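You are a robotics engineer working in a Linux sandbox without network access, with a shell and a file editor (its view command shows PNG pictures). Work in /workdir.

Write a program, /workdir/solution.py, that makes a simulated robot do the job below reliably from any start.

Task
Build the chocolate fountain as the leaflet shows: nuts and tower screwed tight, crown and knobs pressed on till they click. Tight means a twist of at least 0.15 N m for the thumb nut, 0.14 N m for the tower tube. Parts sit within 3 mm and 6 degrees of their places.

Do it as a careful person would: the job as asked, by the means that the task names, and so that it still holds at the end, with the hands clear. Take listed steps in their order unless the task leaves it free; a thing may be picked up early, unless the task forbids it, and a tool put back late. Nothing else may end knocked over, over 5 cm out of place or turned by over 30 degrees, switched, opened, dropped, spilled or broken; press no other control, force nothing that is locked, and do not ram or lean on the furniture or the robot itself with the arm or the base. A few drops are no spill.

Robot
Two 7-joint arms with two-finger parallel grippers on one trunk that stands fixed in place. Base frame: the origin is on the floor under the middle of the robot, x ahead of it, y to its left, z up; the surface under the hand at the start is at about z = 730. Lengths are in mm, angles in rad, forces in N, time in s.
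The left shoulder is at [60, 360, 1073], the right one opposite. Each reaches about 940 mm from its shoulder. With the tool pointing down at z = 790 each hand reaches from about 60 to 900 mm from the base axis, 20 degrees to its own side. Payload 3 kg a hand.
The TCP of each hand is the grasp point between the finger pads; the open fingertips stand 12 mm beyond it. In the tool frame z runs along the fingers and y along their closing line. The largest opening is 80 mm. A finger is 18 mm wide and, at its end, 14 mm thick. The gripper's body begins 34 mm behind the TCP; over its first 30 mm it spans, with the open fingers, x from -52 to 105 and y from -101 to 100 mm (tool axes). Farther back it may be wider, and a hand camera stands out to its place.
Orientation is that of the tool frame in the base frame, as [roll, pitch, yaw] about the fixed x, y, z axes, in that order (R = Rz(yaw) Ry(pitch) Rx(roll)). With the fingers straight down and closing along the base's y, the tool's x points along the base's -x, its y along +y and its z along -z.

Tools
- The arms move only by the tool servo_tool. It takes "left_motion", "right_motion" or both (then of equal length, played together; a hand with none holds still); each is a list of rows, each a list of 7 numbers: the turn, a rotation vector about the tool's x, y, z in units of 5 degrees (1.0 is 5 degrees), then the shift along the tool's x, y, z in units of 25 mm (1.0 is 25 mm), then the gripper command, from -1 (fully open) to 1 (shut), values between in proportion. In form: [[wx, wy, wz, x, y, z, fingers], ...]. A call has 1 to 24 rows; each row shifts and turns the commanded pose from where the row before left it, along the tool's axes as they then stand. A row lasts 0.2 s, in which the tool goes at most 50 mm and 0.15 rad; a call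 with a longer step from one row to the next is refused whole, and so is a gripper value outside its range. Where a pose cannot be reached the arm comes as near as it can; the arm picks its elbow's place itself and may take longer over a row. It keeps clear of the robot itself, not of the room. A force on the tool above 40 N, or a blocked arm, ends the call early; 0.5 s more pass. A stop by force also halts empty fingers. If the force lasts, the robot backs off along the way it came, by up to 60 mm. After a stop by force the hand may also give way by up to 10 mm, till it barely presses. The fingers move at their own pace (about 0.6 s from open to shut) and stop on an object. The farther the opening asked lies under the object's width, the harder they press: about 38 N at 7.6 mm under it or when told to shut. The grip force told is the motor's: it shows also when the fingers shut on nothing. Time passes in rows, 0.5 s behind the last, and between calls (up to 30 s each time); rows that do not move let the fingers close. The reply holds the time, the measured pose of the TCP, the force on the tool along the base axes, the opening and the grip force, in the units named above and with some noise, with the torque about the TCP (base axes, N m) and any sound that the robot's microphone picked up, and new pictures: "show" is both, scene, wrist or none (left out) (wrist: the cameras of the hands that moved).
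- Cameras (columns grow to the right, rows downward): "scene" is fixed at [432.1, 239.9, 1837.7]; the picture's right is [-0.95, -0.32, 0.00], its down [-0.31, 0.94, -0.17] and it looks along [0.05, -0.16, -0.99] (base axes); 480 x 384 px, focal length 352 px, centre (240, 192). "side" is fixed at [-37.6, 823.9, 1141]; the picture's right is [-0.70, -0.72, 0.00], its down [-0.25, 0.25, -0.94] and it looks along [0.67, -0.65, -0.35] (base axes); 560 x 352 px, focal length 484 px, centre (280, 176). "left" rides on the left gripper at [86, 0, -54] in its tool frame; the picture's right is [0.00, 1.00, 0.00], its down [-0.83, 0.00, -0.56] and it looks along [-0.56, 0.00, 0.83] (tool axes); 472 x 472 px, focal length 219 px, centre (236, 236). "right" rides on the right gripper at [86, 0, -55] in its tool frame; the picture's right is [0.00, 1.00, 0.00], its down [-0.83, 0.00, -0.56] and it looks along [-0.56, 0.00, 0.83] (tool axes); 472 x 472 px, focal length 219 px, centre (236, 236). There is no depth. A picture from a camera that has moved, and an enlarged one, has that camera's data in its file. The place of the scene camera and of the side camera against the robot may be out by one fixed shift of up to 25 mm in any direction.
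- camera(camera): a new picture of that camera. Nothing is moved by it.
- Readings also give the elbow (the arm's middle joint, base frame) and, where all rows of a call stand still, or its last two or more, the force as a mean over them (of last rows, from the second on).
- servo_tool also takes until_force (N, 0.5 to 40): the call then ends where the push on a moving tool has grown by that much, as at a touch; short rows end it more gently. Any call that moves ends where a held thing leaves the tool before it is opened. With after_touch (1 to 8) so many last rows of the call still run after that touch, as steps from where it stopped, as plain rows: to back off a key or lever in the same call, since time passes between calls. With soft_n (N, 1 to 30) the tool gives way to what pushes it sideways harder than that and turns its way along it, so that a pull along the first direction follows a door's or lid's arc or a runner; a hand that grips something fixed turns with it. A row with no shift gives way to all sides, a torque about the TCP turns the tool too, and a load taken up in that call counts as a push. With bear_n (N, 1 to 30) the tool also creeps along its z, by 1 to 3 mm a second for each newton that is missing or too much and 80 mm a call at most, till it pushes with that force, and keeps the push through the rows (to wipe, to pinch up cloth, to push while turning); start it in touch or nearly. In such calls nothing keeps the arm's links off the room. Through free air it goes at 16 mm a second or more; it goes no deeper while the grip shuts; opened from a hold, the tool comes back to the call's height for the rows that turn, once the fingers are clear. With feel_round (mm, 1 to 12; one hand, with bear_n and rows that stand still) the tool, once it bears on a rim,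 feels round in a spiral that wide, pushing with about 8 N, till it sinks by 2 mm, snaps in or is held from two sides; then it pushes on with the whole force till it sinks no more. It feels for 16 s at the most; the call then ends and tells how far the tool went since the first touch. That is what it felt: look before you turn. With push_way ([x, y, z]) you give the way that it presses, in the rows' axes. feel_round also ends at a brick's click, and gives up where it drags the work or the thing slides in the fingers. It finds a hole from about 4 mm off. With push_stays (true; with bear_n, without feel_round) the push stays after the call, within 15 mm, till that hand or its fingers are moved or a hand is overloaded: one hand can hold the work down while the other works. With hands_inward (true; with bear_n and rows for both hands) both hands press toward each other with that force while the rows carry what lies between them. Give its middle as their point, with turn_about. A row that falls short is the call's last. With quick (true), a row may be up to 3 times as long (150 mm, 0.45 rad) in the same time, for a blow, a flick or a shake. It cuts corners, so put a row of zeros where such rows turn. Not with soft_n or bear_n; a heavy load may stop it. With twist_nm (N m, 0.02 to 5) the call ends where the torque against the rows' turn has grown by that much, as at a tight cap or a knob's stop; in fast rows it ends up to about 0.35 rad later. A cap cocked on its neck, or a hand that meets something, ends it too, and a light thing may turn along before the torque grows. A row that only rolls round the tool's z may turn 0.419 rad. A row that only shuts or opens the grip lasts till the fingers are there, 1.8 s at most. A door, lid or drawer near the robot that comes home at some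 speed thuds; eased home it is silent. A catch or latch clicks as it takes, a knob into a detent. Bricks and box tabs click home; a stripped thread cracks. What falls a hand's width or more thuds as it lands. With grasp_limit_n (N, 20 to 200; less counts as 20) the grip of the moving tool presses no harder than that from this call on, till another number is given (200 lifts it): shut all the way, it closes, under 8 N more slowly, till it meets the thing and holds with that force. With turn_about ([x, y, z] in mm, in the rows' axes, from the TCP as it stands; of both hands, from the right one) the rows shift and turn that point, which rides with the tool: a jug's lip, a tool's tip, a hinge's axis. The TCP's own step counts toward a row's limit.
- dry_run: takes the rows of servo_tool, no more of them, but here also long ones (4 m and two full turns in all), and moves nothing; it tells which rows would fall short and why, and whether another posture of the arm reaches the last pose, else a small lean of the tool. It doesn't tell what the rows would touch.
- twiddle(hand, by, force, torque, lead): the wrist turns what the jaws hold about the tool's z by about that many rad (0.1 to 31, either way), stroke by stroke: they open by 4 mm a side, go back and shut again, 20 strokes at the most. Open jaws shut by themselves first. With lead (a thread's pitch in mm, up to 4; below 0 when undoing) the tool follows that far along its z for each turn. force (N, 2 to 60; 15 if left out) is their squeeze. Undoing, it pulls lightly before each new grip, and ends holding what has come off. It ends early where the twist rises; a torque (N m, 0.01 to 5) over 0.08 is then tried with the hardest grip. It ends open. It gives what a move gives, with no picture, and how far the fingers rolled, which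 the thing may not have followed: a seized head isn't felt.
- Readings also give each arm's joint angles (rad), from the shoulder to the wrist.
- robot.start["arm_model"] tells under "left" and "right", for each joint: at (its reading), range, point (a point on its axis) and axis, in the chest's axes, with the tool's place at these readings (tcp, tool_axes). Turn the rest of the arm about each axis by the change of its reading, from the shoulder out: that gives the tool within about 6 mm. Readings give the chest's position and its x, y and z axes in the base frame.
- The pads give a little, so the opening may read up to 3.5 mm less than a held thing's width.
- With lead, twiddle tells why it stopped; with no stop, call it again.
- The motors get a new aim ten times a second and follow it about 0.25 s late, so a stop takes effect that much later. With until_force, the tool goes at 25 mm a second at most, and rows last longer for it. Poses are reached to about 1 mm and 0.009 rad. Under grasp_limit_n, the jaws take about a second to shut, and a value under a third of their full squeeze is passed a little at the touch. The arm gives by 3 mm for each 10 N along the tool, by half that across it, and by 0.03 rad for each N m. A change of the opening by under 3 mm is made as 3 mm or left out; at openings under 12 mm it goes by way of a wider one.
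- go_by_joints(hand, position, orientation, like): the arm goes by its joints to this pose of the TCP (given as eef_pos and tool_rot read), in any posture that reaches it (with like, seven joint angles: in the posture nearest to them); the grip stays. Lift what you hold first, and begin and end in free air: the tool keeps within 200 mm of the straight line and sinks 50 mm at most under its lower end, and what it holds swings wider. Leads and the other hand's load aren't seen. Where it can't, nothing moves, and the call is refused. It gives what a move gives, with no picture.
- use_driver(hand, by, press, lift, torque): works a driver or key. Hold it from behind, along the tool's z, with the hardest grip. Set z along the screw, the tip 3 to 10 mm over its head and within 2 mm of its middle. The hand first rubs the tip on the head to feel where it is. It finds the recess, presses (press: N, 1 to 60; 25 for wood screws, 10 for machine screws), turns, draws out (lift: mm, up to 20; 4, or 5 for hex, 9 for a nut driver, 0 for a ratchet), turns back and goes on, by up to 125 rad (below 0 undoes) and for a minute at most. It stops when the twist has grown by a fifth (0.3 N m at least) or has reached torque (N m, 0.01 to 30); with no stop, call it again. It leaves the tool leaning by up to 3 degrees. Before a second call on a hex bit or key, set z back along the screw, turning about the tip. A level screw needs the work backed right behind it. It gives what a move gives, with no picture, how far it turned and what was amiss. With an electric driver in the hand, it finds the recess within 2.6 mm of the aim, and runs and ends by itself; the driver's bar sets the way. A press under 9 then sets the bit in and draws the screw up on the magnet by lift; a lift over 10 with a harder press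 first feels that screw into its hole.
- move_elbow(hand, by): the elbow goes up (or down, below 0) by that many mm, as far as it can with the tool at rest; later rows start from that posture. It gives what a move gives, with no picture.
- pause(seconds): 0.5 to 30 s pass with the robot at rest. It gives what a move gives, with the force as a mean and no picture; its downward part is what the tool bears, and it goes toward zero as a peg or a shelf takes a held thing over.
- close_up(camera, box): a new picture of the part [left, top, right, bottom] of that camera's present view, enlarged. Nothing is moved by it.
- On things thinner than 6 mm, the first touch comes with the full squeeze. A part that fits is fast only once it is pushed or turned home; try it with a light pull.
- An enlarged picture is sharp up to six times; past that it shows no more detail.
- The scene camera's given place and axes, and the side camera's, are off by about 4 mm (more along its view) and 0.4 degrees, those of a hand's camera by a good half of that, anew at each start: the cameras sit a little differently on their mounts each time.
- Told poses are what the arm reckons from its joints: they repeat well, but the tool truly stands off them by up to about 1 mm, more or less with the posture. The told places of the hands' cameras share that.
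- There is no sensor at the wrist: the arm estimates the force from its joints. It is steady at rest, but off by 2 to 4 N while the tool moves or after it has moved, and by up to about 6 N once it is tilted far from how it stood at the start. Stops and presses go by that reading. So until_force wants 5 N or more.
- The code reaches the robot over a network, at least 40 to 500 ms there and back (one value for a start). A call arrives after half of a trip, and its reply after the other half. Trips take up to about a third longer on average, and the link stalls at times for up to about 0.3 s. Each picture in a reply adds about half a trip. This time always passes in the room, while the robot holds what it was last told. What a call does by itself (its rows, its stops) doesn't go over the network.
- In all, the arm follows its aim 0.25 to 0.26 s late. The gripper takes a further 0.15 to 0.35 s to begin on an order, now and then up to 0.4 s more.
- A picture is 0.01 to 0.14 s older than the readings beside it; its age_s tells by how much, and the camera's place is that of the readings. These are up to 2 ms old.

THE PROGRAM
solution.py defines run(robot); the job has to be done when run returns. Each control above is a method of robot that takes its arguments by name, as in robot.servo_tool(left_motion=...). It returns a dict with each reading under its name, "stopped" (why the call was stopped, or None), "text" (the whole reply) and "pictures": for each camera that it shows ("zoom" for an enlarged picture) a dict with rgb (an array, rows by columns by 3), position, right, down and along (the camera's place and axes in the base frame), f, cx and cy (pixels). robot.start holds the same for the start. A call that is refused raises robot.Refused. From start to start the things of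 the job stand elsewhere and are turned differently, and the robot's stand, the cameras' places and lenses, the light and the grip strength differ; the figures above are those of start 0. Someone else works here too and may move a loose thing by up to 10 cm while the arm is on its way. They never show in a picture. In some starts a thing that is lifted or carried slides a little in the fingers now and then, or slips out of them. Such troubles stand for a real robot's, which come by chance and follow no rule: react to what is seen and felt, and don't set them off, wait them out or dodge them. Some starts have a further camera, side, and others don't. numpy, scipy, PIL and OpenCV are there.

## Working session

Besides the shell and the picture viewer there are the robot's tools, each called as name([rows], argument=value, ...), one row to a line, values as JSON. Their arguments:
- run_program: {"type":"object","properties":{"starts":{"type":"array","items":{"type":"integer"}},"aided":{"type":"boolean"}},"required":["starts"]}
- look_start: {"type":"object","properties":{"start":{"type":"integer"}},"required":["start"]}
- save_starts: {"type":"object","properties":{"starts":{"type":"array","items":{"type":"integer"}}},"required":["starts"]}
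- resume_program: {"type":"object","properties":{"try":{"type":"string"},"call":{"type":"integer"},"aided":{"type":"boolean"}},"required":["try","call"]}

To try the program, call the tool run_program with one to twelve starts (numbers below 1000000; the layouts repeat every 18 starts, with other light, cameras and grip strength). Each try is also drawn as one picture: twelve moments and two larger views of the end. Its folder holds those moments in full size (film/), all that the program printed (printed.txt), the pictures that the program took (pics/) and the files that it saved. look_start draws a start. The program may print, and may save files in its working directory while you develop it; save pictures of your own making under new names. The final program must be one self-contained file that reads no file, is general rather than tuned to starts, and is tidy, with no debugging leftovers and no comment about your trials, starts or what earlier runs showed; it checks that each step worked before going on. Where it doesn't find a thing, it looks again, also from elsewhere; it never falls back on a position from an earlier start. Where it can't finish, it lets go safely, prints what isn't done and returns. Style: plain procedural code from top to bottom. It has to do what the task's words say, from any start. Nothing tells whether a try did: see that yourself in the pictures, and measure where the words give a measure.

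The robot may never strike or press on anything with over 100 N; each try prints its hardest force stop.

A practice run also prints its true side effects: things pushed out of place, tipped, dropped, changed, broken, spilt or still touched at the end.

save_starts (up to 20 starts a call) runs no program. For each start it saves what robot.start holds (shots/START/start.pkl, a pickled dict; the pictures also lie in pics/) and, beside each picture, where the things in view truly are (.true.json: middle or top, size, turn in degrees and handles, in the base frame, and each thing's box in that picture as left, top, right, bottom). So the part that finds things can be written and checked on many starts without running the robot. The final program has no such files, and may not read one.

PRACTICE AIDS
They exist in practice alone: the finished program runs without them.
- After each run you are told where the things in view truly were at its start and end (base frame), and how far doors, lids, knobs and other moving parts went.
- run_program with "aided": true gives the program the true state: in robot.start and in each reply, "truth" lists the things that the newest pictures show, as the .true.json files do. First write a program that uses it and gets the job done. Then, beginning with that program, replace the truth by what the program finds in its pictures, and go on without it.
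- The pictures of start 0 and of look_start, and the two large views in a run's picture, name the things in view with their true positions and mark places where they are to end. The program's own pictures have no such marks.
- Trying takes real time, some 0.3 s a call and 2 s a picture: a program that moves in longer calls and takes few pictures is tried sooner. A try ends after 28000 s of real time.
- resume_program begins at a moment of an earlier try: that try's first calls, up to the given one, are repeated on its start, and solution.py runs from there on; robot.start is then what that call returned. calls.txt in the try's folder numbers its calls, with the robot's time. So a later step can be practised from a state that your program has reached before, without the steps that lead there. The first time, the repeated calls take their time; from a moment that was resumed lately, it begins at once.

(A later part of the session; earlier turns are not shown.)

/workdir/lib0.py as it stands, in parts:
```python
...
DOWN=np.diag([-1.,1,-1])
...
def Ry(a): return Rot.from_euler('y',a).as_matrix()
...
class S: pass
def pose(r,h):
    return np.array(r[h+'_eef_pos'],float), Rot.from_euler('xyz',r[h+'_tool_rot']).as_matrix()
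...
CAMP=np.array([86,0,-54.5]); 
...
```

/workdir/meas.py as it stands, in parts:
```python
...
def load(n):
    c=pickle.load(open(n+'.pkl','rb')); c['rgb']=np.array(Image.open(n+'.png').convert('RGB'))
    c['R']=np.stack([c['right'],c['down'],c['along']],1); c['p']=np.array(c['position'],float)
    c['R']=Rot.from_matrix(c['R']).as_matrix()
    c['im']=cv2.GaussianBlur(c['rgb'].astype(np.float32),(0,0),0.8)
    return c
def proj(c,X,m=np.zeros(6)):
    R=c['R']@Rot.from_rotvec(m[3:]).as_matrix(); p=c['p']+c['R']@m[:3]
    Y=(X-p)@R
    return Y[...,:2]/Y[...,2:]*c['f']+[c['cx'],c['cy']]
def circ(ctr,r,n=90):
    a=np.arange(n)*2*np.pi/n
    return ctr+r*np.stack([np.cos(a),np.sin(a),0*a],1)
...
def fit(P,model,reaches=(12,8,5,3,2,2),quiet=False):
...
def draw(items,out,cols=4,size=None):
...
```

View /workdir/v/a.png

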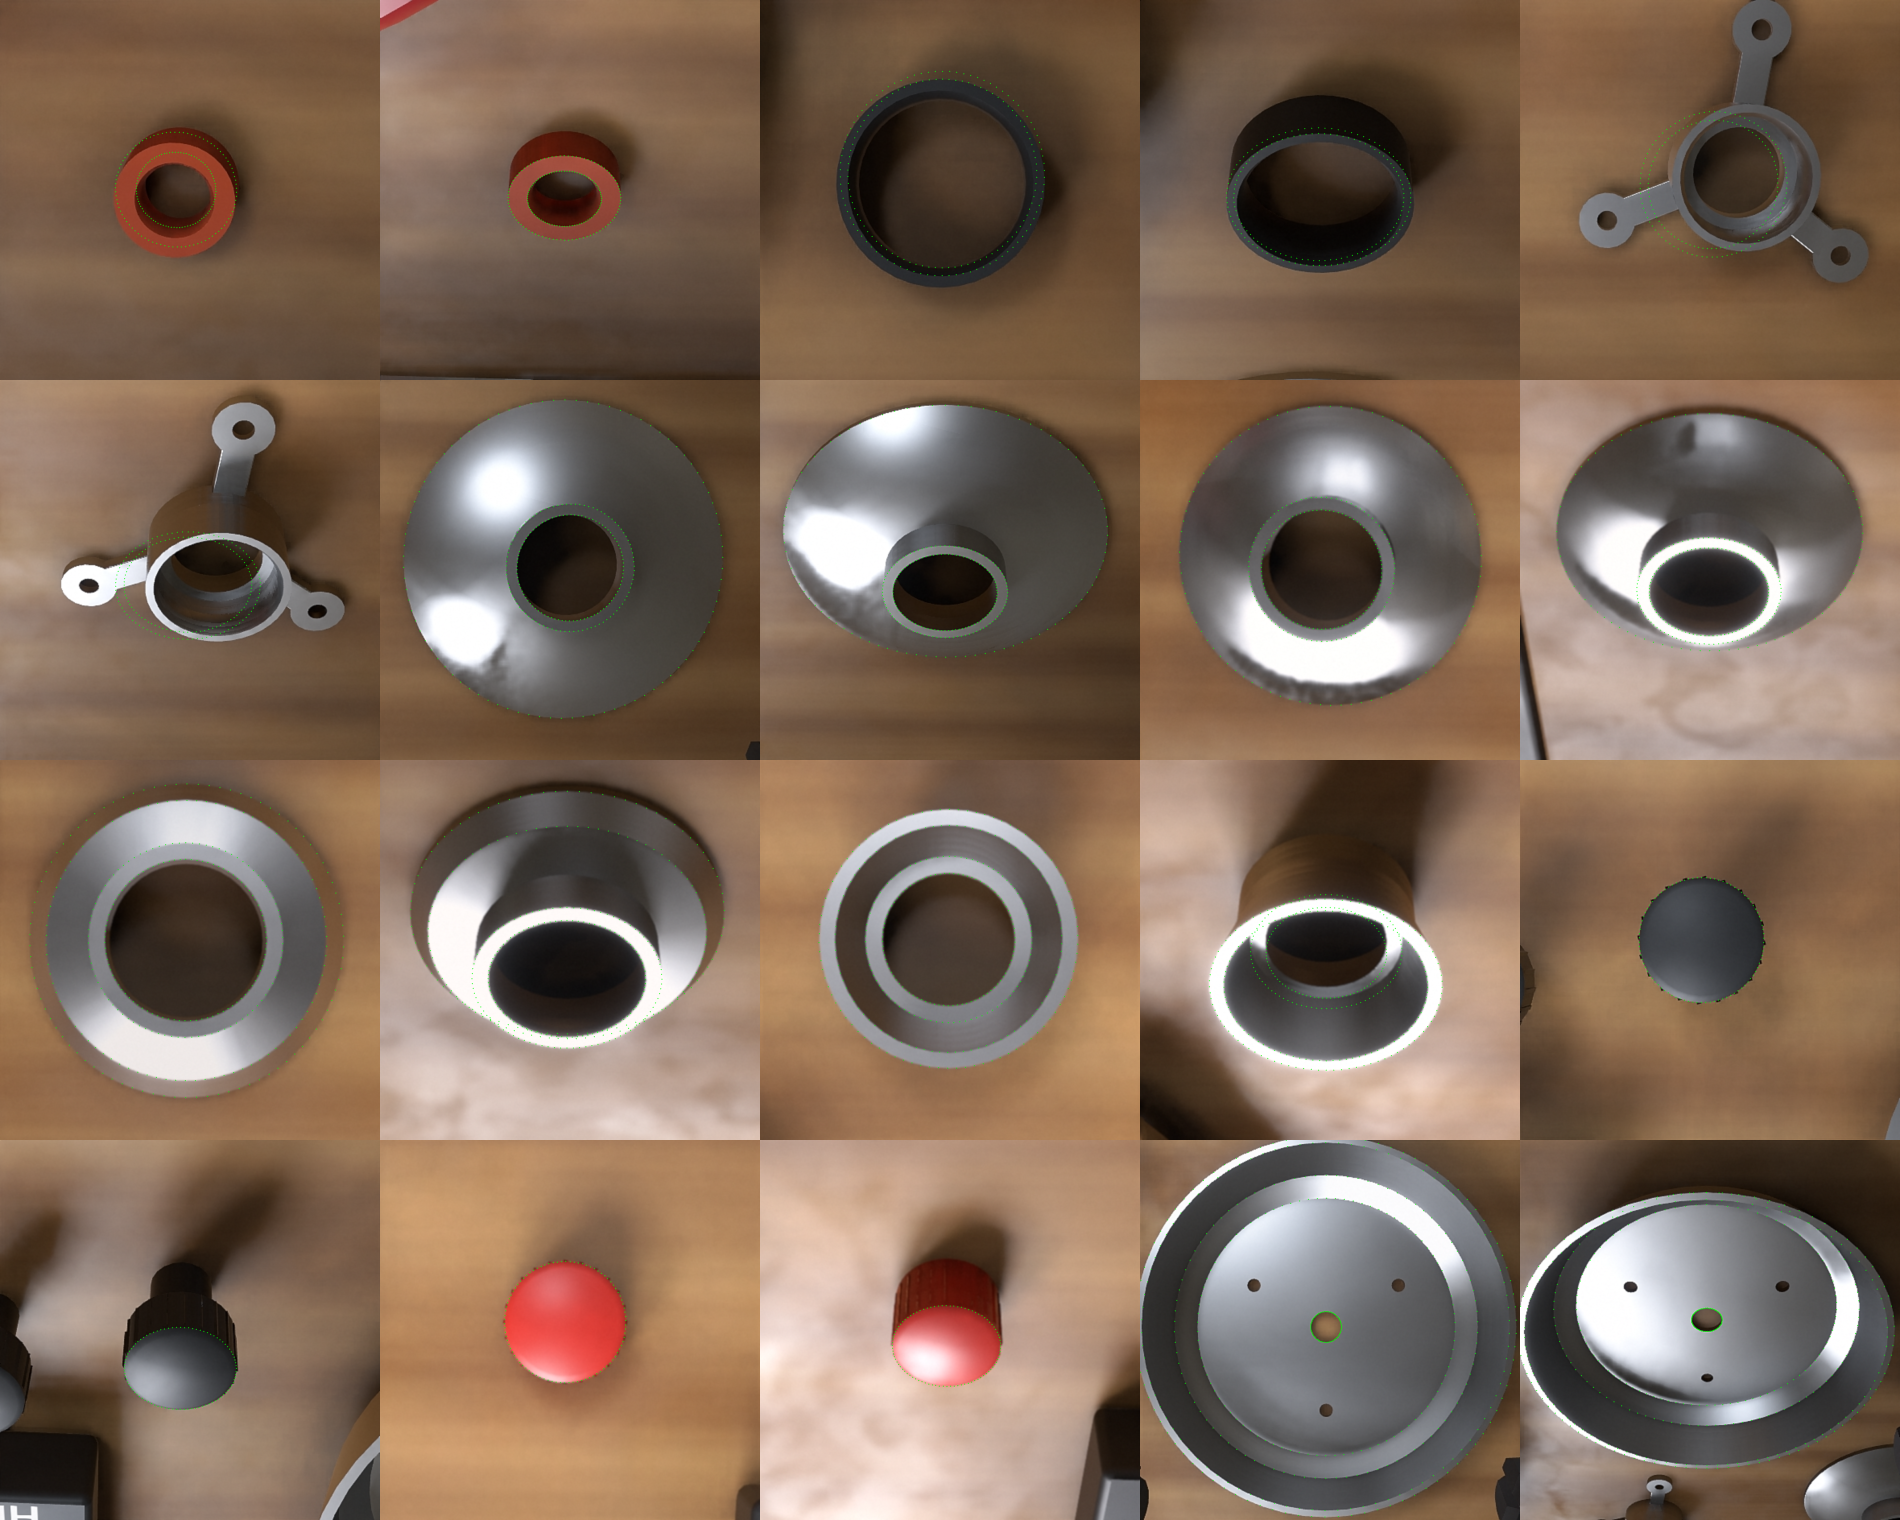

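```bash
cd /workdir; cat > m3.py <<'E'
from meas import *
M0=pickle.load(open('mount0.pkl','rb'))
M={}
for h in ('left','right'):
    C=[load(f'runs/007_start0/cal_{h}_{z}_{k}') for z in (930,850) for k in range(3)]
    D=[load(f'runs/007_start0/top_{h}_{z}_{k}') for z in (930,850) for k in range(3)]
    x=M0[h]
    P={**{f'm{i}':(x[i],2 if i<3 else .004) for i in range(6)},'x':(557.3 if h=='left' else 555.8,50),'y':(154,50),'a':(-0.053,.1),'d':(31.9,3),'z':(757.3,50),'ro':(16.6,5),'ri':(14.4,5),'e':(1,.1),'rp':(2,2),'zp':(11,5),'ex':(0,1),'dp':(32,2)}
    def model(v,pins=False):
        m=np.array([v[f'm{i}'] for i in range(6)]); R=Rot.from_euler('z',v['a']).as_matrix(); o=np.array([v['x'],v['y'],v['z']])
        out=[(c,proj(c,(circ(np.zeros(3),v[r])*[1,v['e'],1]+[0,k*v['d'],0])@R.T+o,m)) for c in C for k in (-1,1) for r in ('ro','ri')]
        if pins: out+=[(c,proj(c,circ(np.array([v['ex'],k*v['dp'],v['zp']]),v['rp'],20)@R.T+o,m)) for c in C for k in (-1,1)]
        return out
    v=fit(P,model,(5,4,3,2,2))
    P={k:(v[k] if k[0]!='m' else v[k]*0.9,P[k][1]) for k in P}
    for it in range(3):
        v=fit(P,lambda v:model(v,True),(4,3,2,2),it<2)
        P={k:(v[k],P[k][1]) for k in P}
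    M[h]=m=np.array([v[f'm{i}'] for i in range(6)])
    v0=v
    P={'x':(v['x']+115*np.cos(v['a']),5),'y':(v['y']+115*np.sin(v['a']),5),'a':(v['a'],.05),'zb':(790,5),'rb':(7,1),'zs':(805,5),'rs':(1.7,1),'R':(44,3),'zt':(798,5),'rt':(1.8,1),'Rt':(72,5),'z0':(778,5)}
    # triangulate bright tips
    def model2(v,w=(0,1,2,3)):
        out=[]
        for c in D:
            if 0 in w: out.append((c,proj(c,circ(np.array([v['x'],v['y'],v['zb']]),v['rb'],40),m)))
            if 1 in w: out.append((c,proj(c,circ(np.array([v['x'],v['y'],v['zs']]),v['rs'],20),m)))
            if 2 in w: out+=[(c,proj(c,circ(np.array([v['x']+v['R']*np.cos(v['a']+k*2.0944),v['y']+v['R']*np.sin(v['a']+k*2.0944),v['zt']]),v['rt'],20),m)) for k in range(3)]
            if 3 in w: out.append((c,proj(c,circ(np.array([v['x'],v['y'],v['z0']]),v['Rt'],120),m)))
        return out
    v=fit(P,model2,(12,8,6,4,3,2,2))
    print('panel dist',np.hypot(v['x']-v0['x'],v['y']-v0['y']))
    draw(model2(v),f'v/{h}.png',3,500)
pickle.dump(M,open('mount1.pkl','wb'))
E
python3 m3.py
```

```text
{'m0': 1.42, 'm1': 2.89, 'm2': 2.29, 'm3': -0.0007, 'm4': 0.0015, 'm5': -0.0009, 'x': 557.33, 'y': 154.6, 'a': -0.05, 'd': 31.96, 'z': 757.2, 'ro': 16.41, 'ri': 14.31, 'e': 1.11, 'rp': 2.0, 'zp': 11.0, 'ex': 0.0, 'dp': 32.0} med 0.26
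{'m0': 1.22, 'm1': 2.28, 'm2': 2.9, 'm3': -0.0011, 'm4': 0.0029, 'm5': -0.0029, 'x': 557.33, 'y': 154.61, 'a': -0.0485, 'd': 31.99, 'z': 756.23, 'ro': 16.42, 'ri': 14.32, 'e': 1.11, 'rp': 1.99, 'zp': 10.8, 'ex': 0.07, 'dp': 32.08} med 0.26
{'x': 671.26, 'y': 148.52, 'a': -0.0495, 'zb': 794.05, 'rb': 5.88, 'zs': 807.07, 'rs': 1.52, 'R': 44.14, 'zt': 799.43, 'rt': 2.6, 'Rt': 70.24, 'z0': 781.83} med 0.46
panel dist 114.09190537356737
{'m0': 0.63, 'm1': 2.43, 'm2': 1.43, 'm3': 0.0005, 'm4': -0.0013, 'm5': -0.0024, 'x': 555.58, 'y': 154.54, 'a': -0.06, 'd': 31.82, 'z': 756.48, 'ro': 16.41, 'ri': 14.17, 'e': 1.11, 'rp': 2.0, 'zp': 11.0, 'ex': 0.0, 'dp': 32.0} med 0.28
{'m0': 0.49, 'm1': 2.37, 'm2': 0.78, 'm3': -0.0008, 'm4': -0.0004, 'm5': -0.0035, 'x': 555.58, 'y': 154.54, 'a': -0.06, 'd': 31.9, 'z': 756.71, 'ro': 16.45, 'ri': 14.2, 'e': 1.11, 'rp': 2.13, 'zp': 10.44, 'ex': 0.28, 'dp': 32.04} med 0.27
{'x': 669.44, 'y': 148.33, 'a': -0.06, 'zb': 794.33, 'rb': 5.9, 'zs': 807.25, 'rs': 1.57, 'R': 44.02, 'zt': 799.76, 'rt': 2.6, 'Rt': 70.38, 'z0': 781.91} med 0.37
panel dist 114.03646744669192
```

View /workdir/v/left.png

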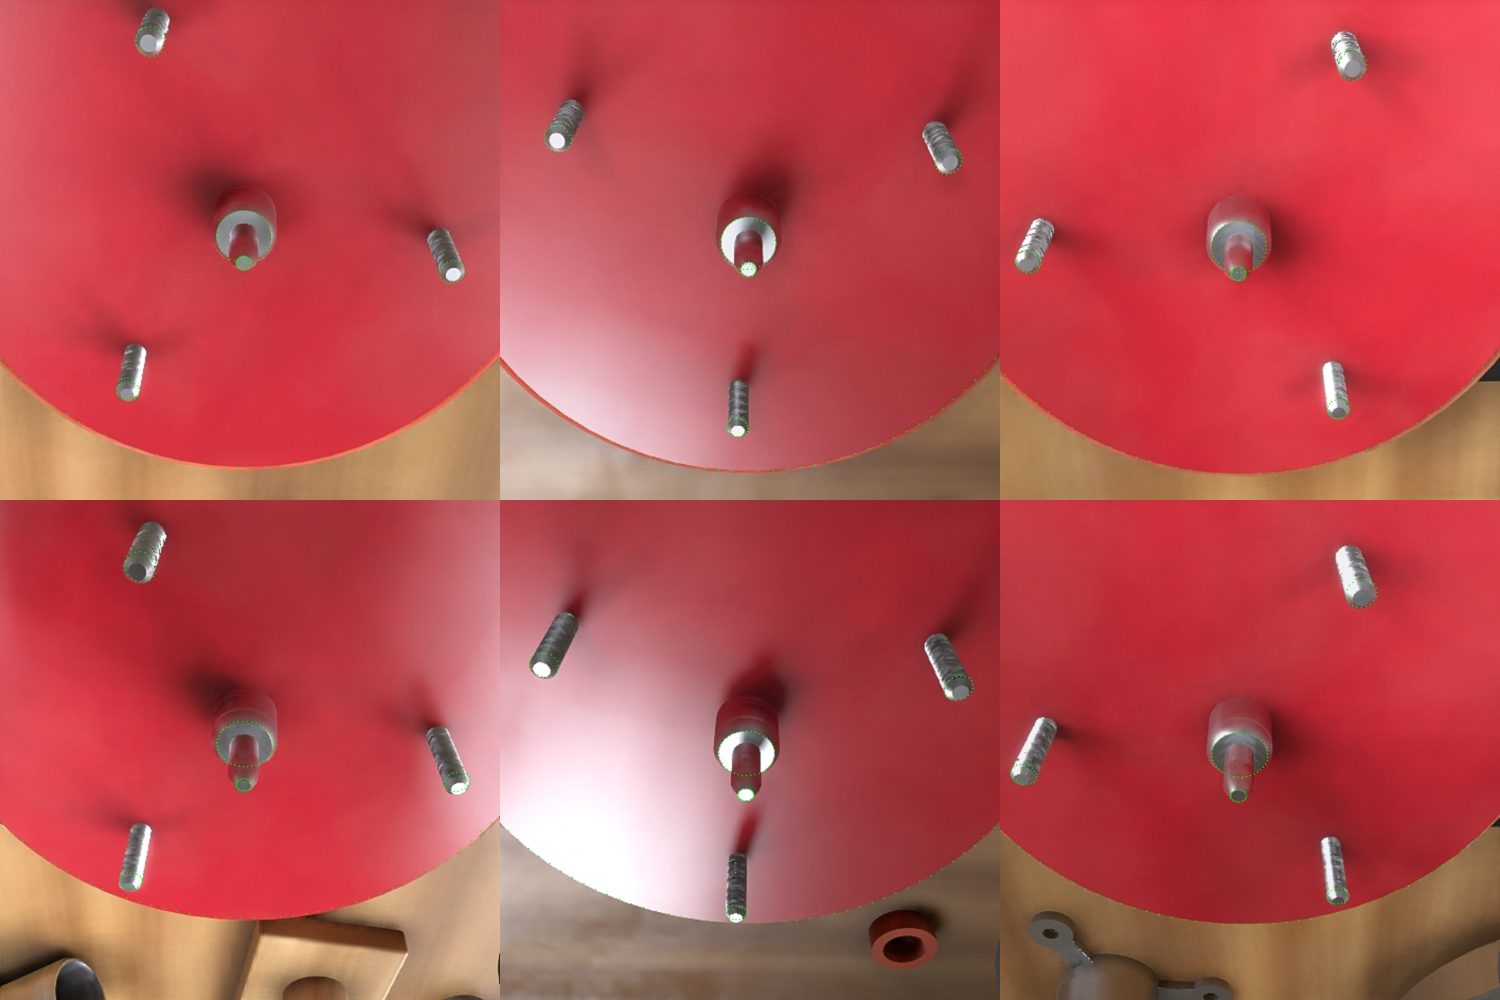

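```bash
cd /workdir; cat lib0.py > solution.py; cat >> solution.py <<'E'
import pickle
def run(robot):
    S.last=robot.start
    R=Ry(0.15)@DOWN
    rows={}
    for h,y in (('left',290),('right',-230)):
        p0,R0=pose(S.last,h); p1=np.array([500,y,1230])-R@CAMP
        rv=Rot.from_matrix(R0.T@R).as_rotvec(); n=8; Q=R0; rows[h+'_motion']=[]
        for i in range(n):
            rows[h+'_motion'].append(list(np.degrees(rv/n)/5)+list(Q.T@(p1-p0)/n/25)+[-1]); Q=Q@Rot.from_rotvec(rv/n).as_matrix()
    robot.servo_tool(**rows)
    out={}
    for h in ('left','right'):
        out[h]=[robot.close_up(camera=h,box=[x,y,x+170,y+170])['pictures']['zoom'] for y in (0,170) for x in (66,236)]
    pickle.dump(out,open('survey.pkl','wb'))
E
```

```text
(no output)
```

run_program(starts=[1,2,4,7,9,11,13,16], aided=true)

```text
start 1: the program ran to its end; ended at 3 s after 9 calls; force stops 0; side effects: none; picture: runs/008_start1/film.png
truly, at the start (base frame, mm): fountain base middle [689.0, -69.0, 767.0], turned -82.0 degrees; fountain basin middle [549.0, 199.0, 746.0], turned -87.0 degrees; shaft seal middle [515.0, -78.0, 734.0], turned 11.0 degrees; tower foot middle [821.0, 89.0, 741.0], turned 0.0 degrees; auger middle [836.0, -295.0, 814.0], turned -69.0 degrees; large tier middle [842.0, 248.0, 743.0], turned 13.0 degrees; spacer sleeve middle [509.0, 340.0, 737.0], turned -60.0 degrees; medium tier middle [853.0, -415.0, 742.0], turned -153.0 degrees; spacer sleeve middle [670.0, 336.0, 737.0], turned -91.0 degrees; small tier middle [589.0, -257.0, 741.0], turned -112.0 degrees; thumb nut middle [548.0, -378.0, 745.0], turned -27.0 degrees; thumb nut middle [733.0, -206.0, 745.0], turned -22.0 degrees; thumb nut middle [719.0, -481.0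, 745.0], turned 96.0 degrees; tower tube middle [654.0, -466.0, 750.0], turned -164.0 degrees; crown middle [725.0, -344.0, 745.0], turned 175.0 degrees; heat knob middle [842.0, -116.0, 739.0], turned -162.0 degrees
truly, at the end (base frame, mm): fountain base middle [689.0, -69.0, 767.0], turned -82.0 degrees; fountain basin middle [549.0, 199.0, 746.0], turned -87.0 degrees; shaft seal middle [515.0, -78.0, 734.0], turned 11.0 degrees; tower foot middle [821.0, 89.0, 741.0], turned 0.0 degrees; auger middle [836.0, -295.0, 814.0], turned -69.0 degrees; large tier middle [842.0, 248.0, 743.0], turned 13.0 degrees; spacer sleeve middle [509.0, 340.0, 737.0], turned -60.0 degrees; medium tier middle [853.0, -415.0, 742.0], turned -153.0 degrees; spacer sleeve middle [670.0, 336.0, 737.0], turned -91.0 degrees; small tier middle [589.0, -257.0, 741.0], turned -112.0 degrees; thumb nut middle [548.0, -378.0, 745.0], turned -27.0 degrees; thumb nut middle [733.0, -206.0, 745.0], turned -22.0 degrees; thumb nut middle [719.0, -481.0, 745.0], turned 96.0 degrees; tower tube middle [654.0, -466.0, 750.0], turned -164.0 degrees; crown middle [725.0, -344.0, 745.0], turned 175.0 degrees; heat knob middle [842.0, -116.0, 739.0], turned -162.0 degrees

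start 2: the program ran to its end; ended at 4 s after 9 calls; force stops 0; side effects: none; picture: runs/008_start2/film.png
truly, at the start (base frame, mm): fountain base middle [615.0, 40.0, 767.0], turned -100.0 degrees; fountain basin middle [496.0, 259.0, 746.0], turned -90.0 degrees; shaft seal middle [440.0, -63.0, 734.0], turned -67.0 degrees; tower foot middle [688.0, 240.0, 741.0], turned 68.0 degrees; auger middle [640.0, -191.0, 814.0], turned -77.0 degrees; large tier middle [746.0, 422.0, 743.0], turned 102.0 degrees; spacer sleeve middle [461.0, 399.0, 737.0], turned 167.0 degrees; medium tier middle [530.0, -321.0, 742.0], turned -35.0 degrees; spacer sleeve middle [388.0, 442.0, 737.0], turned -84.0 degrees; small tier middle [511.0, -147.0, 741.0], turned -69.0 degrees; thumb nut middle [452.0, 2.0, 745.0], turned 120.0 degrees; thumb nut middle [457.0, 61.0, 745.0], turned -161.0 degrees; thumb nut middle [389.0, -192.0, 745.0], turned 171.0 degrees; tower tube middle [847.0, -170.0, 750.0], turned -1.0 degrees; crown middle [777.0, -257.0, 745.0], turned 114.0 degrees; heat knob middle [407.0, -317.0, 739.0], turned 49.0 degrees
truly, at the end (base frame, mm): fountain base middle [615.0, 40.0, 767.0], turned -100.0 degrees; fountain basin middle [496.0, 259.0, 746.0], turned -90.0 degrees; shaft seal middle [440.0, -63.0, 734.0], turned -67.0 degrees; tower foot middle [688.0, 240.0, 741.0], turned 68.0 degrees; auger middle [640.0, -191.0, 814.0], turned -77.0 degrees; large tier middle [746.0, 422.0, 743.0], turned 102.0 degrees; spacer sleeve middle [461.0, 399.0, 737.0], turned 167.0 degrees; medium tier middle [530.0, -321.0, 742.0], turned -35.0 degrees; spacer sleeve middle [388.0, 442.0, 737.0], turned -84.0 degrees; small tier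 middle [511.0, -147.0, 741.0], turned -69.0 degrees; thumb nut middle [452.0, 2.0, 745.0], turned 120.0 degrees; thumb nut middle [457.0, 61.0, 745.0], turned -161.0 degrees; thumb nut middle [389.0, -192.0, 745.0], turned 171.0 degrees; tower tube middle [847.0, -170.0, 750.0], turned -1.0 degrees; crown middle [777.0, -257.0, 745.0], turned 114.0 degrees; heat knob middle [407.0, -317.0, 739.0], turned 49.0 degrees

start 4: the program ran to its end; ended at 3 s after 9 calls; force stops 0; side effects: none; picture: runs/008_start4/film.png
truly, at the start (base frame, mm): fountain base middle [489.0, 153.0, 767.0], turned -86.0 degrees; fountain basin middle [388.0, 391.0, 746.0], turned -74.0 degrees; shaft seal middle [456.0, 18.0, 734.0], turned -121.0 degrees; tower foot middle [605.0, 359.0, 741.0], turned -82.0 degrees; auger middle [576.0, -91.0, 814.0], turned -90.0 degrees; large tier middle [593.0, 504.0, 743.0], turned 109.0 degrees; spacer sleeve middle [298.0, 547.0, 737.0], turned -123.0 degrees; medium tier middle [567.0, -241.0, 742.0], turned -99.0 degrees; spacer sleeve middle [402.0, 546.0, 737.0], turned 82.0 degrees; small tier middle [334.0, -239.0, 741.0], turned 59.0 degrees; thumb nut middle [636.0, 102.0, 745.0], turned 9.0 degrees; thumb nut middle [454.0, -43.0, 745.0], turned -74.0 degrees; thumb nut middle [326.0, 125.0, 745.0], turned -173.0 degrees; tower tube middle [515.0, -104.0, 750.0], turned 160.0 degrees; crown middle [450.0, -235.0, 745.0], turned -151.0 degrees; heat knob middle [322.0, -53.0, 739.0], turned 101.0 degrees
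truly, at the end (base frame, mm): fountain base middle [489.0, 153.0, 767.0], turned -86.0 degrees; fountain basin middle [388.0, 391.0, 746.0], turned -74.0 degrees; shaft seal middle [456.0, 18.0, 734.0], turned -121.0 degrees; tower foot middle [605.0, 359.0, 741.0], turned -82.0 degrees; auger middle [576.0, -91.0, 814.0], turned -90.0 degrees; large tier middle [593.0, 504.0, 743.0], turned 109.0 degrees; spacer sleeve middle [298.0, 547.0, 737.0], turned -123.0 degrees; medium tier middle [567.0, -241.0, 742.0], turned -99.0 degrees; spacer sleeve middle [402.0, 546.0, 737.0], turned 82.0 degrees; small tier middle [334.0, -239.0, 741.0], turned 59.0 degrees; thumb nut middle [636.0, 102.0, 745.0], turned 9.0 degrees; thumb nut middle [454.0, -43.0, 745.0], turned -74.0 degrees; thumb nut middle [326.0, 125.0, 745.0], turned -173.0 degrees; tower tube middle [515.0, -104.0, 750.0], turned 160.0 degrees; crown middle [450.0, -235.0, 745.0], turned -151.0 degrees; heat knob middle [322.0, -53.0, 739.0], turned 101.0 degrees

start 7: the program ran to its end; ended at 3 s after 9 calls; force stops 0; side effects: none; picture: runs/008_start7/film.png
truly, at the start (base frame, mm): fountain base middle [589.0, -9.0, 767.0], turned 86.0 degrees; fountain basin middle [446.0, 209.0, 746.0], turned -90.0 degrees; shaft seal middle [328.0, 144.0, 734.0], turned 175.0 degrees; tower foot middle [674.0, 161.0, 741.0], turned -110.0 degrees; auger middle [595.0, -258.0, 814.0], turned -65.0 degrees; large tier middle [640.0, 352.0, 743.0], turned 66.0 degrees; spacer sleeve middle [375.0, 362.0, 737.0], turned 107.0 degrees; medium tier middle [498.0, -383.0, 742.0], turned -105.0 degrees; spacer sleeve middle [443.0, 381.0, 737.0], turned 92.0 degrees; small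 tier middle [353.0, -215.0, 741.0], turned -35.0 degrees; thumb nut middle [403.0, -132.0, 745.0], turned -99.0 degrees; thumb nut middle [408.0, 72.0, 745.0], turned 96.0 degrees; thumb nut middle [429.0, 11.0, 745.0], turned -24.0 degrees; tower tube middle [674.0, -354.0, 750.0], turned -79.0 degrees; crown middle [453.0, -270.0, 745.0], turned -178.0 degrees; heat knob middle [334.0, -319.0, 739.0], turned -88.0 degrees
truly, at the end (base frame, mm): fountain base middle [589.0, -9.0, 767.0], turned 86.0 degrees; fountain basin middle [446.0, 209.0, 746.0], turned -90.0 degrees; shaft seal middle [328.0, 144.0, 734.0], turned 175.0 degrees; tower foot middle [674.0, 161.0, 741.0], turned -110.0 degrees; auger middle [595.0, -258.0, 814.0], turned -65.0 degrees; large tier middle [640.0, 352.0, 743.0], turned 66.0 degrees; spacer sleeve middle [375.0, 362.0, 737.0], turned 107.0 degrees; medium tier middle [498.0, -383.0, 742.0], turned -105.0 degrees; spacer sleeve middle [443.0, 381.0, 737.0], turned 92.0 degrees; small tier middle [353.0, -215.0, 741.0], turned -35.0 degrees; thumb nut middle [403.0, -132.0, 745.0], turned -99.0 degrees; thumb nut middle [408.0, 72.0, 745.0], turned 96.0 degrees; thumb nut middle [429.0, 11.0, 745.0], turned -24.0 degrees; tower tube middle [674.0, -354.0, 750.0], turned -79.0 degrees; crown middle [453.0, -270.0, 745.0], turned -178.0 degrees; heat knob middle [334.0, -319.0, 739.0], turned -88.0 degrees

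start 9: the program ran to its end; ended at 5 s after 9 calls; force stops 0; side effects: none; picture: runs/008_start9/film.png
truly, at the start (base frame, mm): fountain base middle [685.0, -1.0, 767.0], turned -90.0 degrees; fountain basin middle [542.0, 235.0, 746.0], turned -4.0 degrees; shaft seal middle [679.0, 262.0, 734.0], turned -3.0 degrees; tower foot middle [811.0, 230.0, 741.0], turned -114.0 degrees; auger middle [776.0, -241.0, 814.0], turned -90.0 degrees; large tier middle [751.0, 374.0, 743.0], turned -95.0 degrees; spacer sleeve middle [535.0, 390.0, 737.0], turned 140.0 degrees; medium tier middle [587.0, -251.0, 742.0], turned -178.0 degrees; spacer sleeve middle [618.0, 371.0, 737.0], turned -159.0 degrees; small tier middle [604.0, -384.0, 741.0], turned -173.0 degrees; thumb nut middle [840.0, 118.0, 745.0], turned 56.0 degrees; thumb nut middle [584.0, -161.0, 745.0], turned -19.0 degrees; thumb nut middle [499.0, 105.0, 745.0], turned -162.0 degrees; tower tube middle [728.0, 166.0, 750.0], turned 40.0 degrees; crown middle [725.0, -357.0, 745.0], turned -39.0 degrees; heat knob middle [505.0, -13.0, 739.0], turned -110.0 degrees
truly, at the end (base frame, mm): fountain base middle [685.0, -1.0, 767.0], turned -90.0 degrees; fountain basin middle [542.0, 235.0, 746.0], turned -4.0 degrees; shaft seal middle [679.0, 262.0, 734.0], turned -3.0 degrees; tower foot middle [811.0, 230.0, 741.0], turned -114.0 degrees; auger middle [776.0, -241.0, 814.0], turned -90.0 degrees; large tier middle [751.0, 374.0, 743.0], turned -95.0 degrees; spacer sleeve middle [535.0, 390.0, 737.0], turned 140.0 degrees; medium tier middle [587.0, -251.0, 742.0], turned -178.0 degrees; spacer sleeve middle [618.0, 371.0, 737.0], turned -159.0 degrees; small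 tier middle [604.0, -384.0, 741.0], turned -173.0 degrees; thumb nut middle [840.0, 118.0, 745.0], turned 56.0 degrees; thumb nut middle [584.0, -161.0, 745.0], turned -19.0 degrees; thumb nut middle [499.0, 105.0, 745.0], turned -162.0 degrees; tower tube middle [728.0, 166.0, 750.0], turned 40.0 degrees; crown middle [725.0, -357.0, 745.0], turned -39.0 degrees; heat knob middle [505.0, -13.0, 739.0], turned -110.0 degrees

start 11: the program ran to its end; ended at 3 s after 9 calls; force stops 0; side effects: none; picture: runs/008_start11/film.png
truly, at the start (base frame, mm): fountain base middle [609.0, 118.0, 767.0], turned -90.0 degrees; fountain basin middle [546.0, 359.0, 746.0], turned -90.0 degrees; shaft seal middle [421.0, 359.0, 734.0], turned 38.0 degrees; tower foot middle [731.0, 282.0, 741.0], turned -105.0 degrees; auger middle [767.0, -52.0, 814.0], turned -91.0 degrees; large tier middle [686.0, 525.0, 743.0], turned -88.0 degrees; spacer sleeve middle [449.0, 535.0, 737.0], turned -60.0 degrees; medium tier middle [691.0, -200.0, 742.0], turned -34.0 degrees; spacer sleeve middle [552.0, 499.0, 737.0], turned 71.0 degrees; small tier middle [524.0, -236.0, 741.0], turned -84.0 degrees; thumb nut middle [493.0, 232.0, 745.0], turned -49.0 degrees; thumb nut middle [452.0, 56.0, 745.0], turned 35.0 degrees; thumb nut middle [426.0, -146.0, 745.0], turned -41.0 degrees; tower tube middle [845.0, 108.0, 750.0], turned -15.0 degrees; crown middle [548.0, -105.0, 745.0], turned 179.0 degrees; heat knob middle [616.0, -102.0, 739.0], turned 21.0 degrees
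truly, at the end (base frame, mm): fountain base middle [609.0, 118.0, 767.0], turned -90.0 degrees; fountain basin middle [546.0, 359.0, 746.0], turned -90.0 degrees; shaft seal middle [421.0, 359.0, 734.0], turned 38.0 degrees; tower foot middle [731.0, 282.0, 741.0], turned -105.0 degrees; auger middle [767.0, -52.0, 814.0], turned -91.0 degrees; large tier middle [686.0, 525.0, 743.0], turned -88.0 degrees; spacer sleeve middle [449.0, 535.0, 737.0], turned -60.0 degrees; medium tier middle [691.0, -200.0, 742.0], turned -34.0 degrees; spacer sleeve middle [552.0, 499.0, 737.0], turned 71.0 degrees; small tier middle [524.0, -236.0, 741.0], turned -84.0 degrees; thumb nut middle [493.0, 232.0, 745.0], turned -49.0 degrees; thumb nut middle [452.0, 56.0, 745.0], turned 35.0 degrees; thumb nut middle [426.0, -146.0, 745.0], turned -41.0 degrees; tower tube middle [845.0, 108.0, 750.0], turned -15.0 degrees; crown middle [548.0, -105.0, 745.0], turned 179.0 degrees; heat knob middle [616.0, -102.0, 739.0], turned 21.0 degrees

start 13: the program ran to its end; ended at 3 s after 9 calls; force stops 0; side effects: none; picture: runs/008_start13/film.png
truly, at the start (base frame, mm): fountain base middle [628.0, 94.0, 767.0], turned -89.0 degrees; fountain basin middle [481.0, 290.0, 746.0], turned -86.0 degrees; shaft seal middle [728.0, 363.0, 734.0], turned -36.0 degrees; tower foot middle [724.0, 275.0, 741.0], turned -91.0 degrees; auger middle [661.0, -129.0, 814.0], turned -100.0 degrees; large tier middle [634.0, 475.0, 743.0], turned -88.0 degrees; spacer sleeve middle [397.0, 441.0, 737.0], turned 117.0 degrees; medium tier middle [676.0, -278.0, 742.0], turned 26.0 degrees; spacer sleeve middle [503.0, 464.0, 737.0], turned 143.0 degrees; small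 tier middle [526.0, -258.0, 741.0], turned 13.0 degrees; thumb nut middle [514.0, -151.0, 745.0], turned 123.0 degrees; thumb nut middle [751.0, -142.0, 745.0], turned 122.0 degrees; thumb nut middle [407.0, -275.0, 745.0], turned -34.0 degrees; tower tube middle [604.0, -135.0, 750.0], turned -162.0 degrees; crown middle [434.0, -100.0, 745.0], turned 95.0 degrees; heat knob middle [499.0, -73.0, 739.0], turned -60.0 degrees
truly, at the end (base frame, mm): fountain base middle [628.0, 94.0, 767.0], turned -89.0 degrees; fountain basin middle [481.0, 290.0, 746.0], turned -86.0 degrees; shaft seal middle [728.0, 363.0, 734.0], turned -36.0 degrees; tower foot middle [724.0, 275.0, 741.0], turned -91.0 degrees; auger middle [661.0, -129.0, 814.0], turned -100.0 degrees; large tier middle [634.0, 475.0, 743.0], turned -88.0 degrees; spacer sleeve middle [397.0, 441.0, 737.0], turned 117.0 degrees; medium tier middle [676.0, -278.0, 742.0], turned 26.0 degrees; spacer sleeve middle [503.0, 464.0, 737.0], turned 143.0 degrees; small tier middle [526.0, -258.0, 741.0], turned 13.0 degrees; thumb nut middle [514.0, -151.0, 745.0], turned 123.0 degrees; thumb nut middle [751.0, -142.0, 745.0], turned 122.0 degrees; thumb nut middle [407.0, -275.0, 745.0], turned -34.0 degrees; tower tube middle [604.0, -135.0, 750.0], turned -162.0 degrees; crown middle [434.0, -100.0, 745.0], turned 95.0 degrees; heat knob middle [499.0, -73.0, 739.0], turned -60.0 degrees

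start 16: the program ran to its end; ended at 5 s after 9 calls; force stops 0; side effects: none; picture: runs/008_start16/film.png
truly, at the start (base frame, mm): fountain base middle [682.0, -5.0, 767.0], turned -84.0 degrees; fountain basin middle [596.0, 209.0, 746.0], turned -90.0 degrees; shaft seal middle [848.0, -115.0, 734.0], turned 25.0 degrees; tower foot middle [764.0, 155.0, 741.0], turned 87.0 degrees; auger middle [713.0, -234.0, 813.0], turned -114.0 degrees; large tier middle [810.0, 303.0, 743.0], turned -94.0 degrees; spacer sleeve middle [514.0, 384.0, 737.0], turned 106.0 degrees; medium tier middle [943.0, -349.0, 742.0], turned -3.0 degrees; spacer sleeve middle [683.0, 370.0, 737.0], turned 71.0 degrees; small tier middle [694.0, -339.0, 741.0], turned -178.0 degrees; thumb nut middle [479.0, 89.0, 745.0], turned 22.0 degrees; thumb nut middle [560.0, -231.0, 745.0], turned -102.0 degrees; thumb nut middle [508.0, -237.0, 745.0], turned 179.0 degrees; tower tube middle [659.0, -181.0, 754.0], turned -132.0 degrees; crown middle [516.0, -361.0, 745.0], turned 80.0 degrees; heat knob middle [547.0, -134.0, 739.0], turned 37.0 degrees
truly, at the end (base frame, mm): fountain base middle [682.0, -5.0, 767.0], turned -84.0 degrees; fountain basin middle [596.0, 209.0, 746.0], turned -90.0 degrees; shaft seal middle [848.0, -115.0, 734.0], turned 25.0 degrees; tower foot middle [764.0, 155.0, 741.0], turned 87.0 degrees; auger middle [713.0, -234.0, 813.0], turned -114.0 degrees; large tier middle [810.0, 303.0, 743.0], turned -94.0 degrees; spacer sleeve middle [514.0, 384.0, 737.0], turned 106.0 degrees; medium tier middle [943.0, -349.0, 742.0], turned -3.0 degrees; spacer sleeve middle [683.0, 370.0, 737.0], turned 71.0 degrees; small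 tier middle [694.0, -339.0, 741.0], turned -178.0 degrees; thumb nut middle [479.0, 89.0, 745.0], turned 22.0 degrees; thumb nut middle [560.0, -231.0, 745.0], turned -102.0 degrees; thumb nut middle [508.0, -237.0, 745.0], turned 179.0 degrees; tower tube middle [659.0, -181.0, 754.0], turned -132.0 degrees; crown middle [516.0, -361.0, 745.0], turned 80.0 degrees; heat knob middle [547.0, -134.0, 739.0], turned 37.0 degrees
```

```bash
cd /workdir; ls -l --time-style=full-iso runs/*/survey.pkl | cut -c30-
```

```text
883 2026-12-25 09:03:06.283690095 +0000 runs/008_start1/survey.pkl
883 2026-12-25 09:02:39.145434172 +0000 runs/008_start11/survey.pkl
883 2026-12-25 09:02:40.064817698 +0000 runs/008_start13/survey.pkl
883 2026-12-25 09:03:08.003690017 +0000 runs/008_start16/survey.pkl
883 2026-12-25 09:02:40.033038448 +0000 runs/008_start2/survey.pkl
883 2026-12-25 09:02:39.883691280 +0000 runs/008_start4/survey.pkl
883 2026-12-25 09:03:05.327690137 +0000 runs/008_start7/survey.pkl
883 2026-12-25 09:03:04.835690160 +0000 runs/008_start9/survey.pkl
```

```bash
cd /workdir
python3 - <<'E'
import pickle,numpy as np,cv2,glob
out=[]
for s in (1,2,4,7,9,11,13,16):
    d=pickle.load(open(f'runs/008_start{s}/survey.pkl','rb'))
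    xs=np.arange(1080,230,-1.);ys=np.arange(660,-640,-1.)
    G=np.stack(list(np.meshgrid(xs,ys,indexing='ij'))+[np.full((len(xs),len(ys)),740.)],-1)
    R=None
    for h in ('right','left'):
        T=d[h]; im=np.vstack([np.hstack([T[0]['rgb'],T[1]['rgb']]),np.hstack([T[2]['rgb'],T[3]['rgb']])]); c=T[0]
        D=G-c['position']; z=D@c['along']
        u=(c['cx']+c['f']*(D@c['right'])/z-.5).astype(np.float32); v=(c['cy']+c['f']*(D@c['down'])/z-.5).astype(np.float32)
        r=cv2.remap(im,u,v,cv2.INTER_LINEAR)
        if R is None: R=r
        else: R[:,:630]=r[:,:630]
    out.append(cv2.resize(R,None,fx=.65,fy=.65,interpolation=cv2.INTER_AREA))
cv2.imwrite('v/a.png',np.vstack([np.hstack(out[i:i+2]) for i in (0,2,4,6)])[...,::-1])
E
```

```text
(no output)
```

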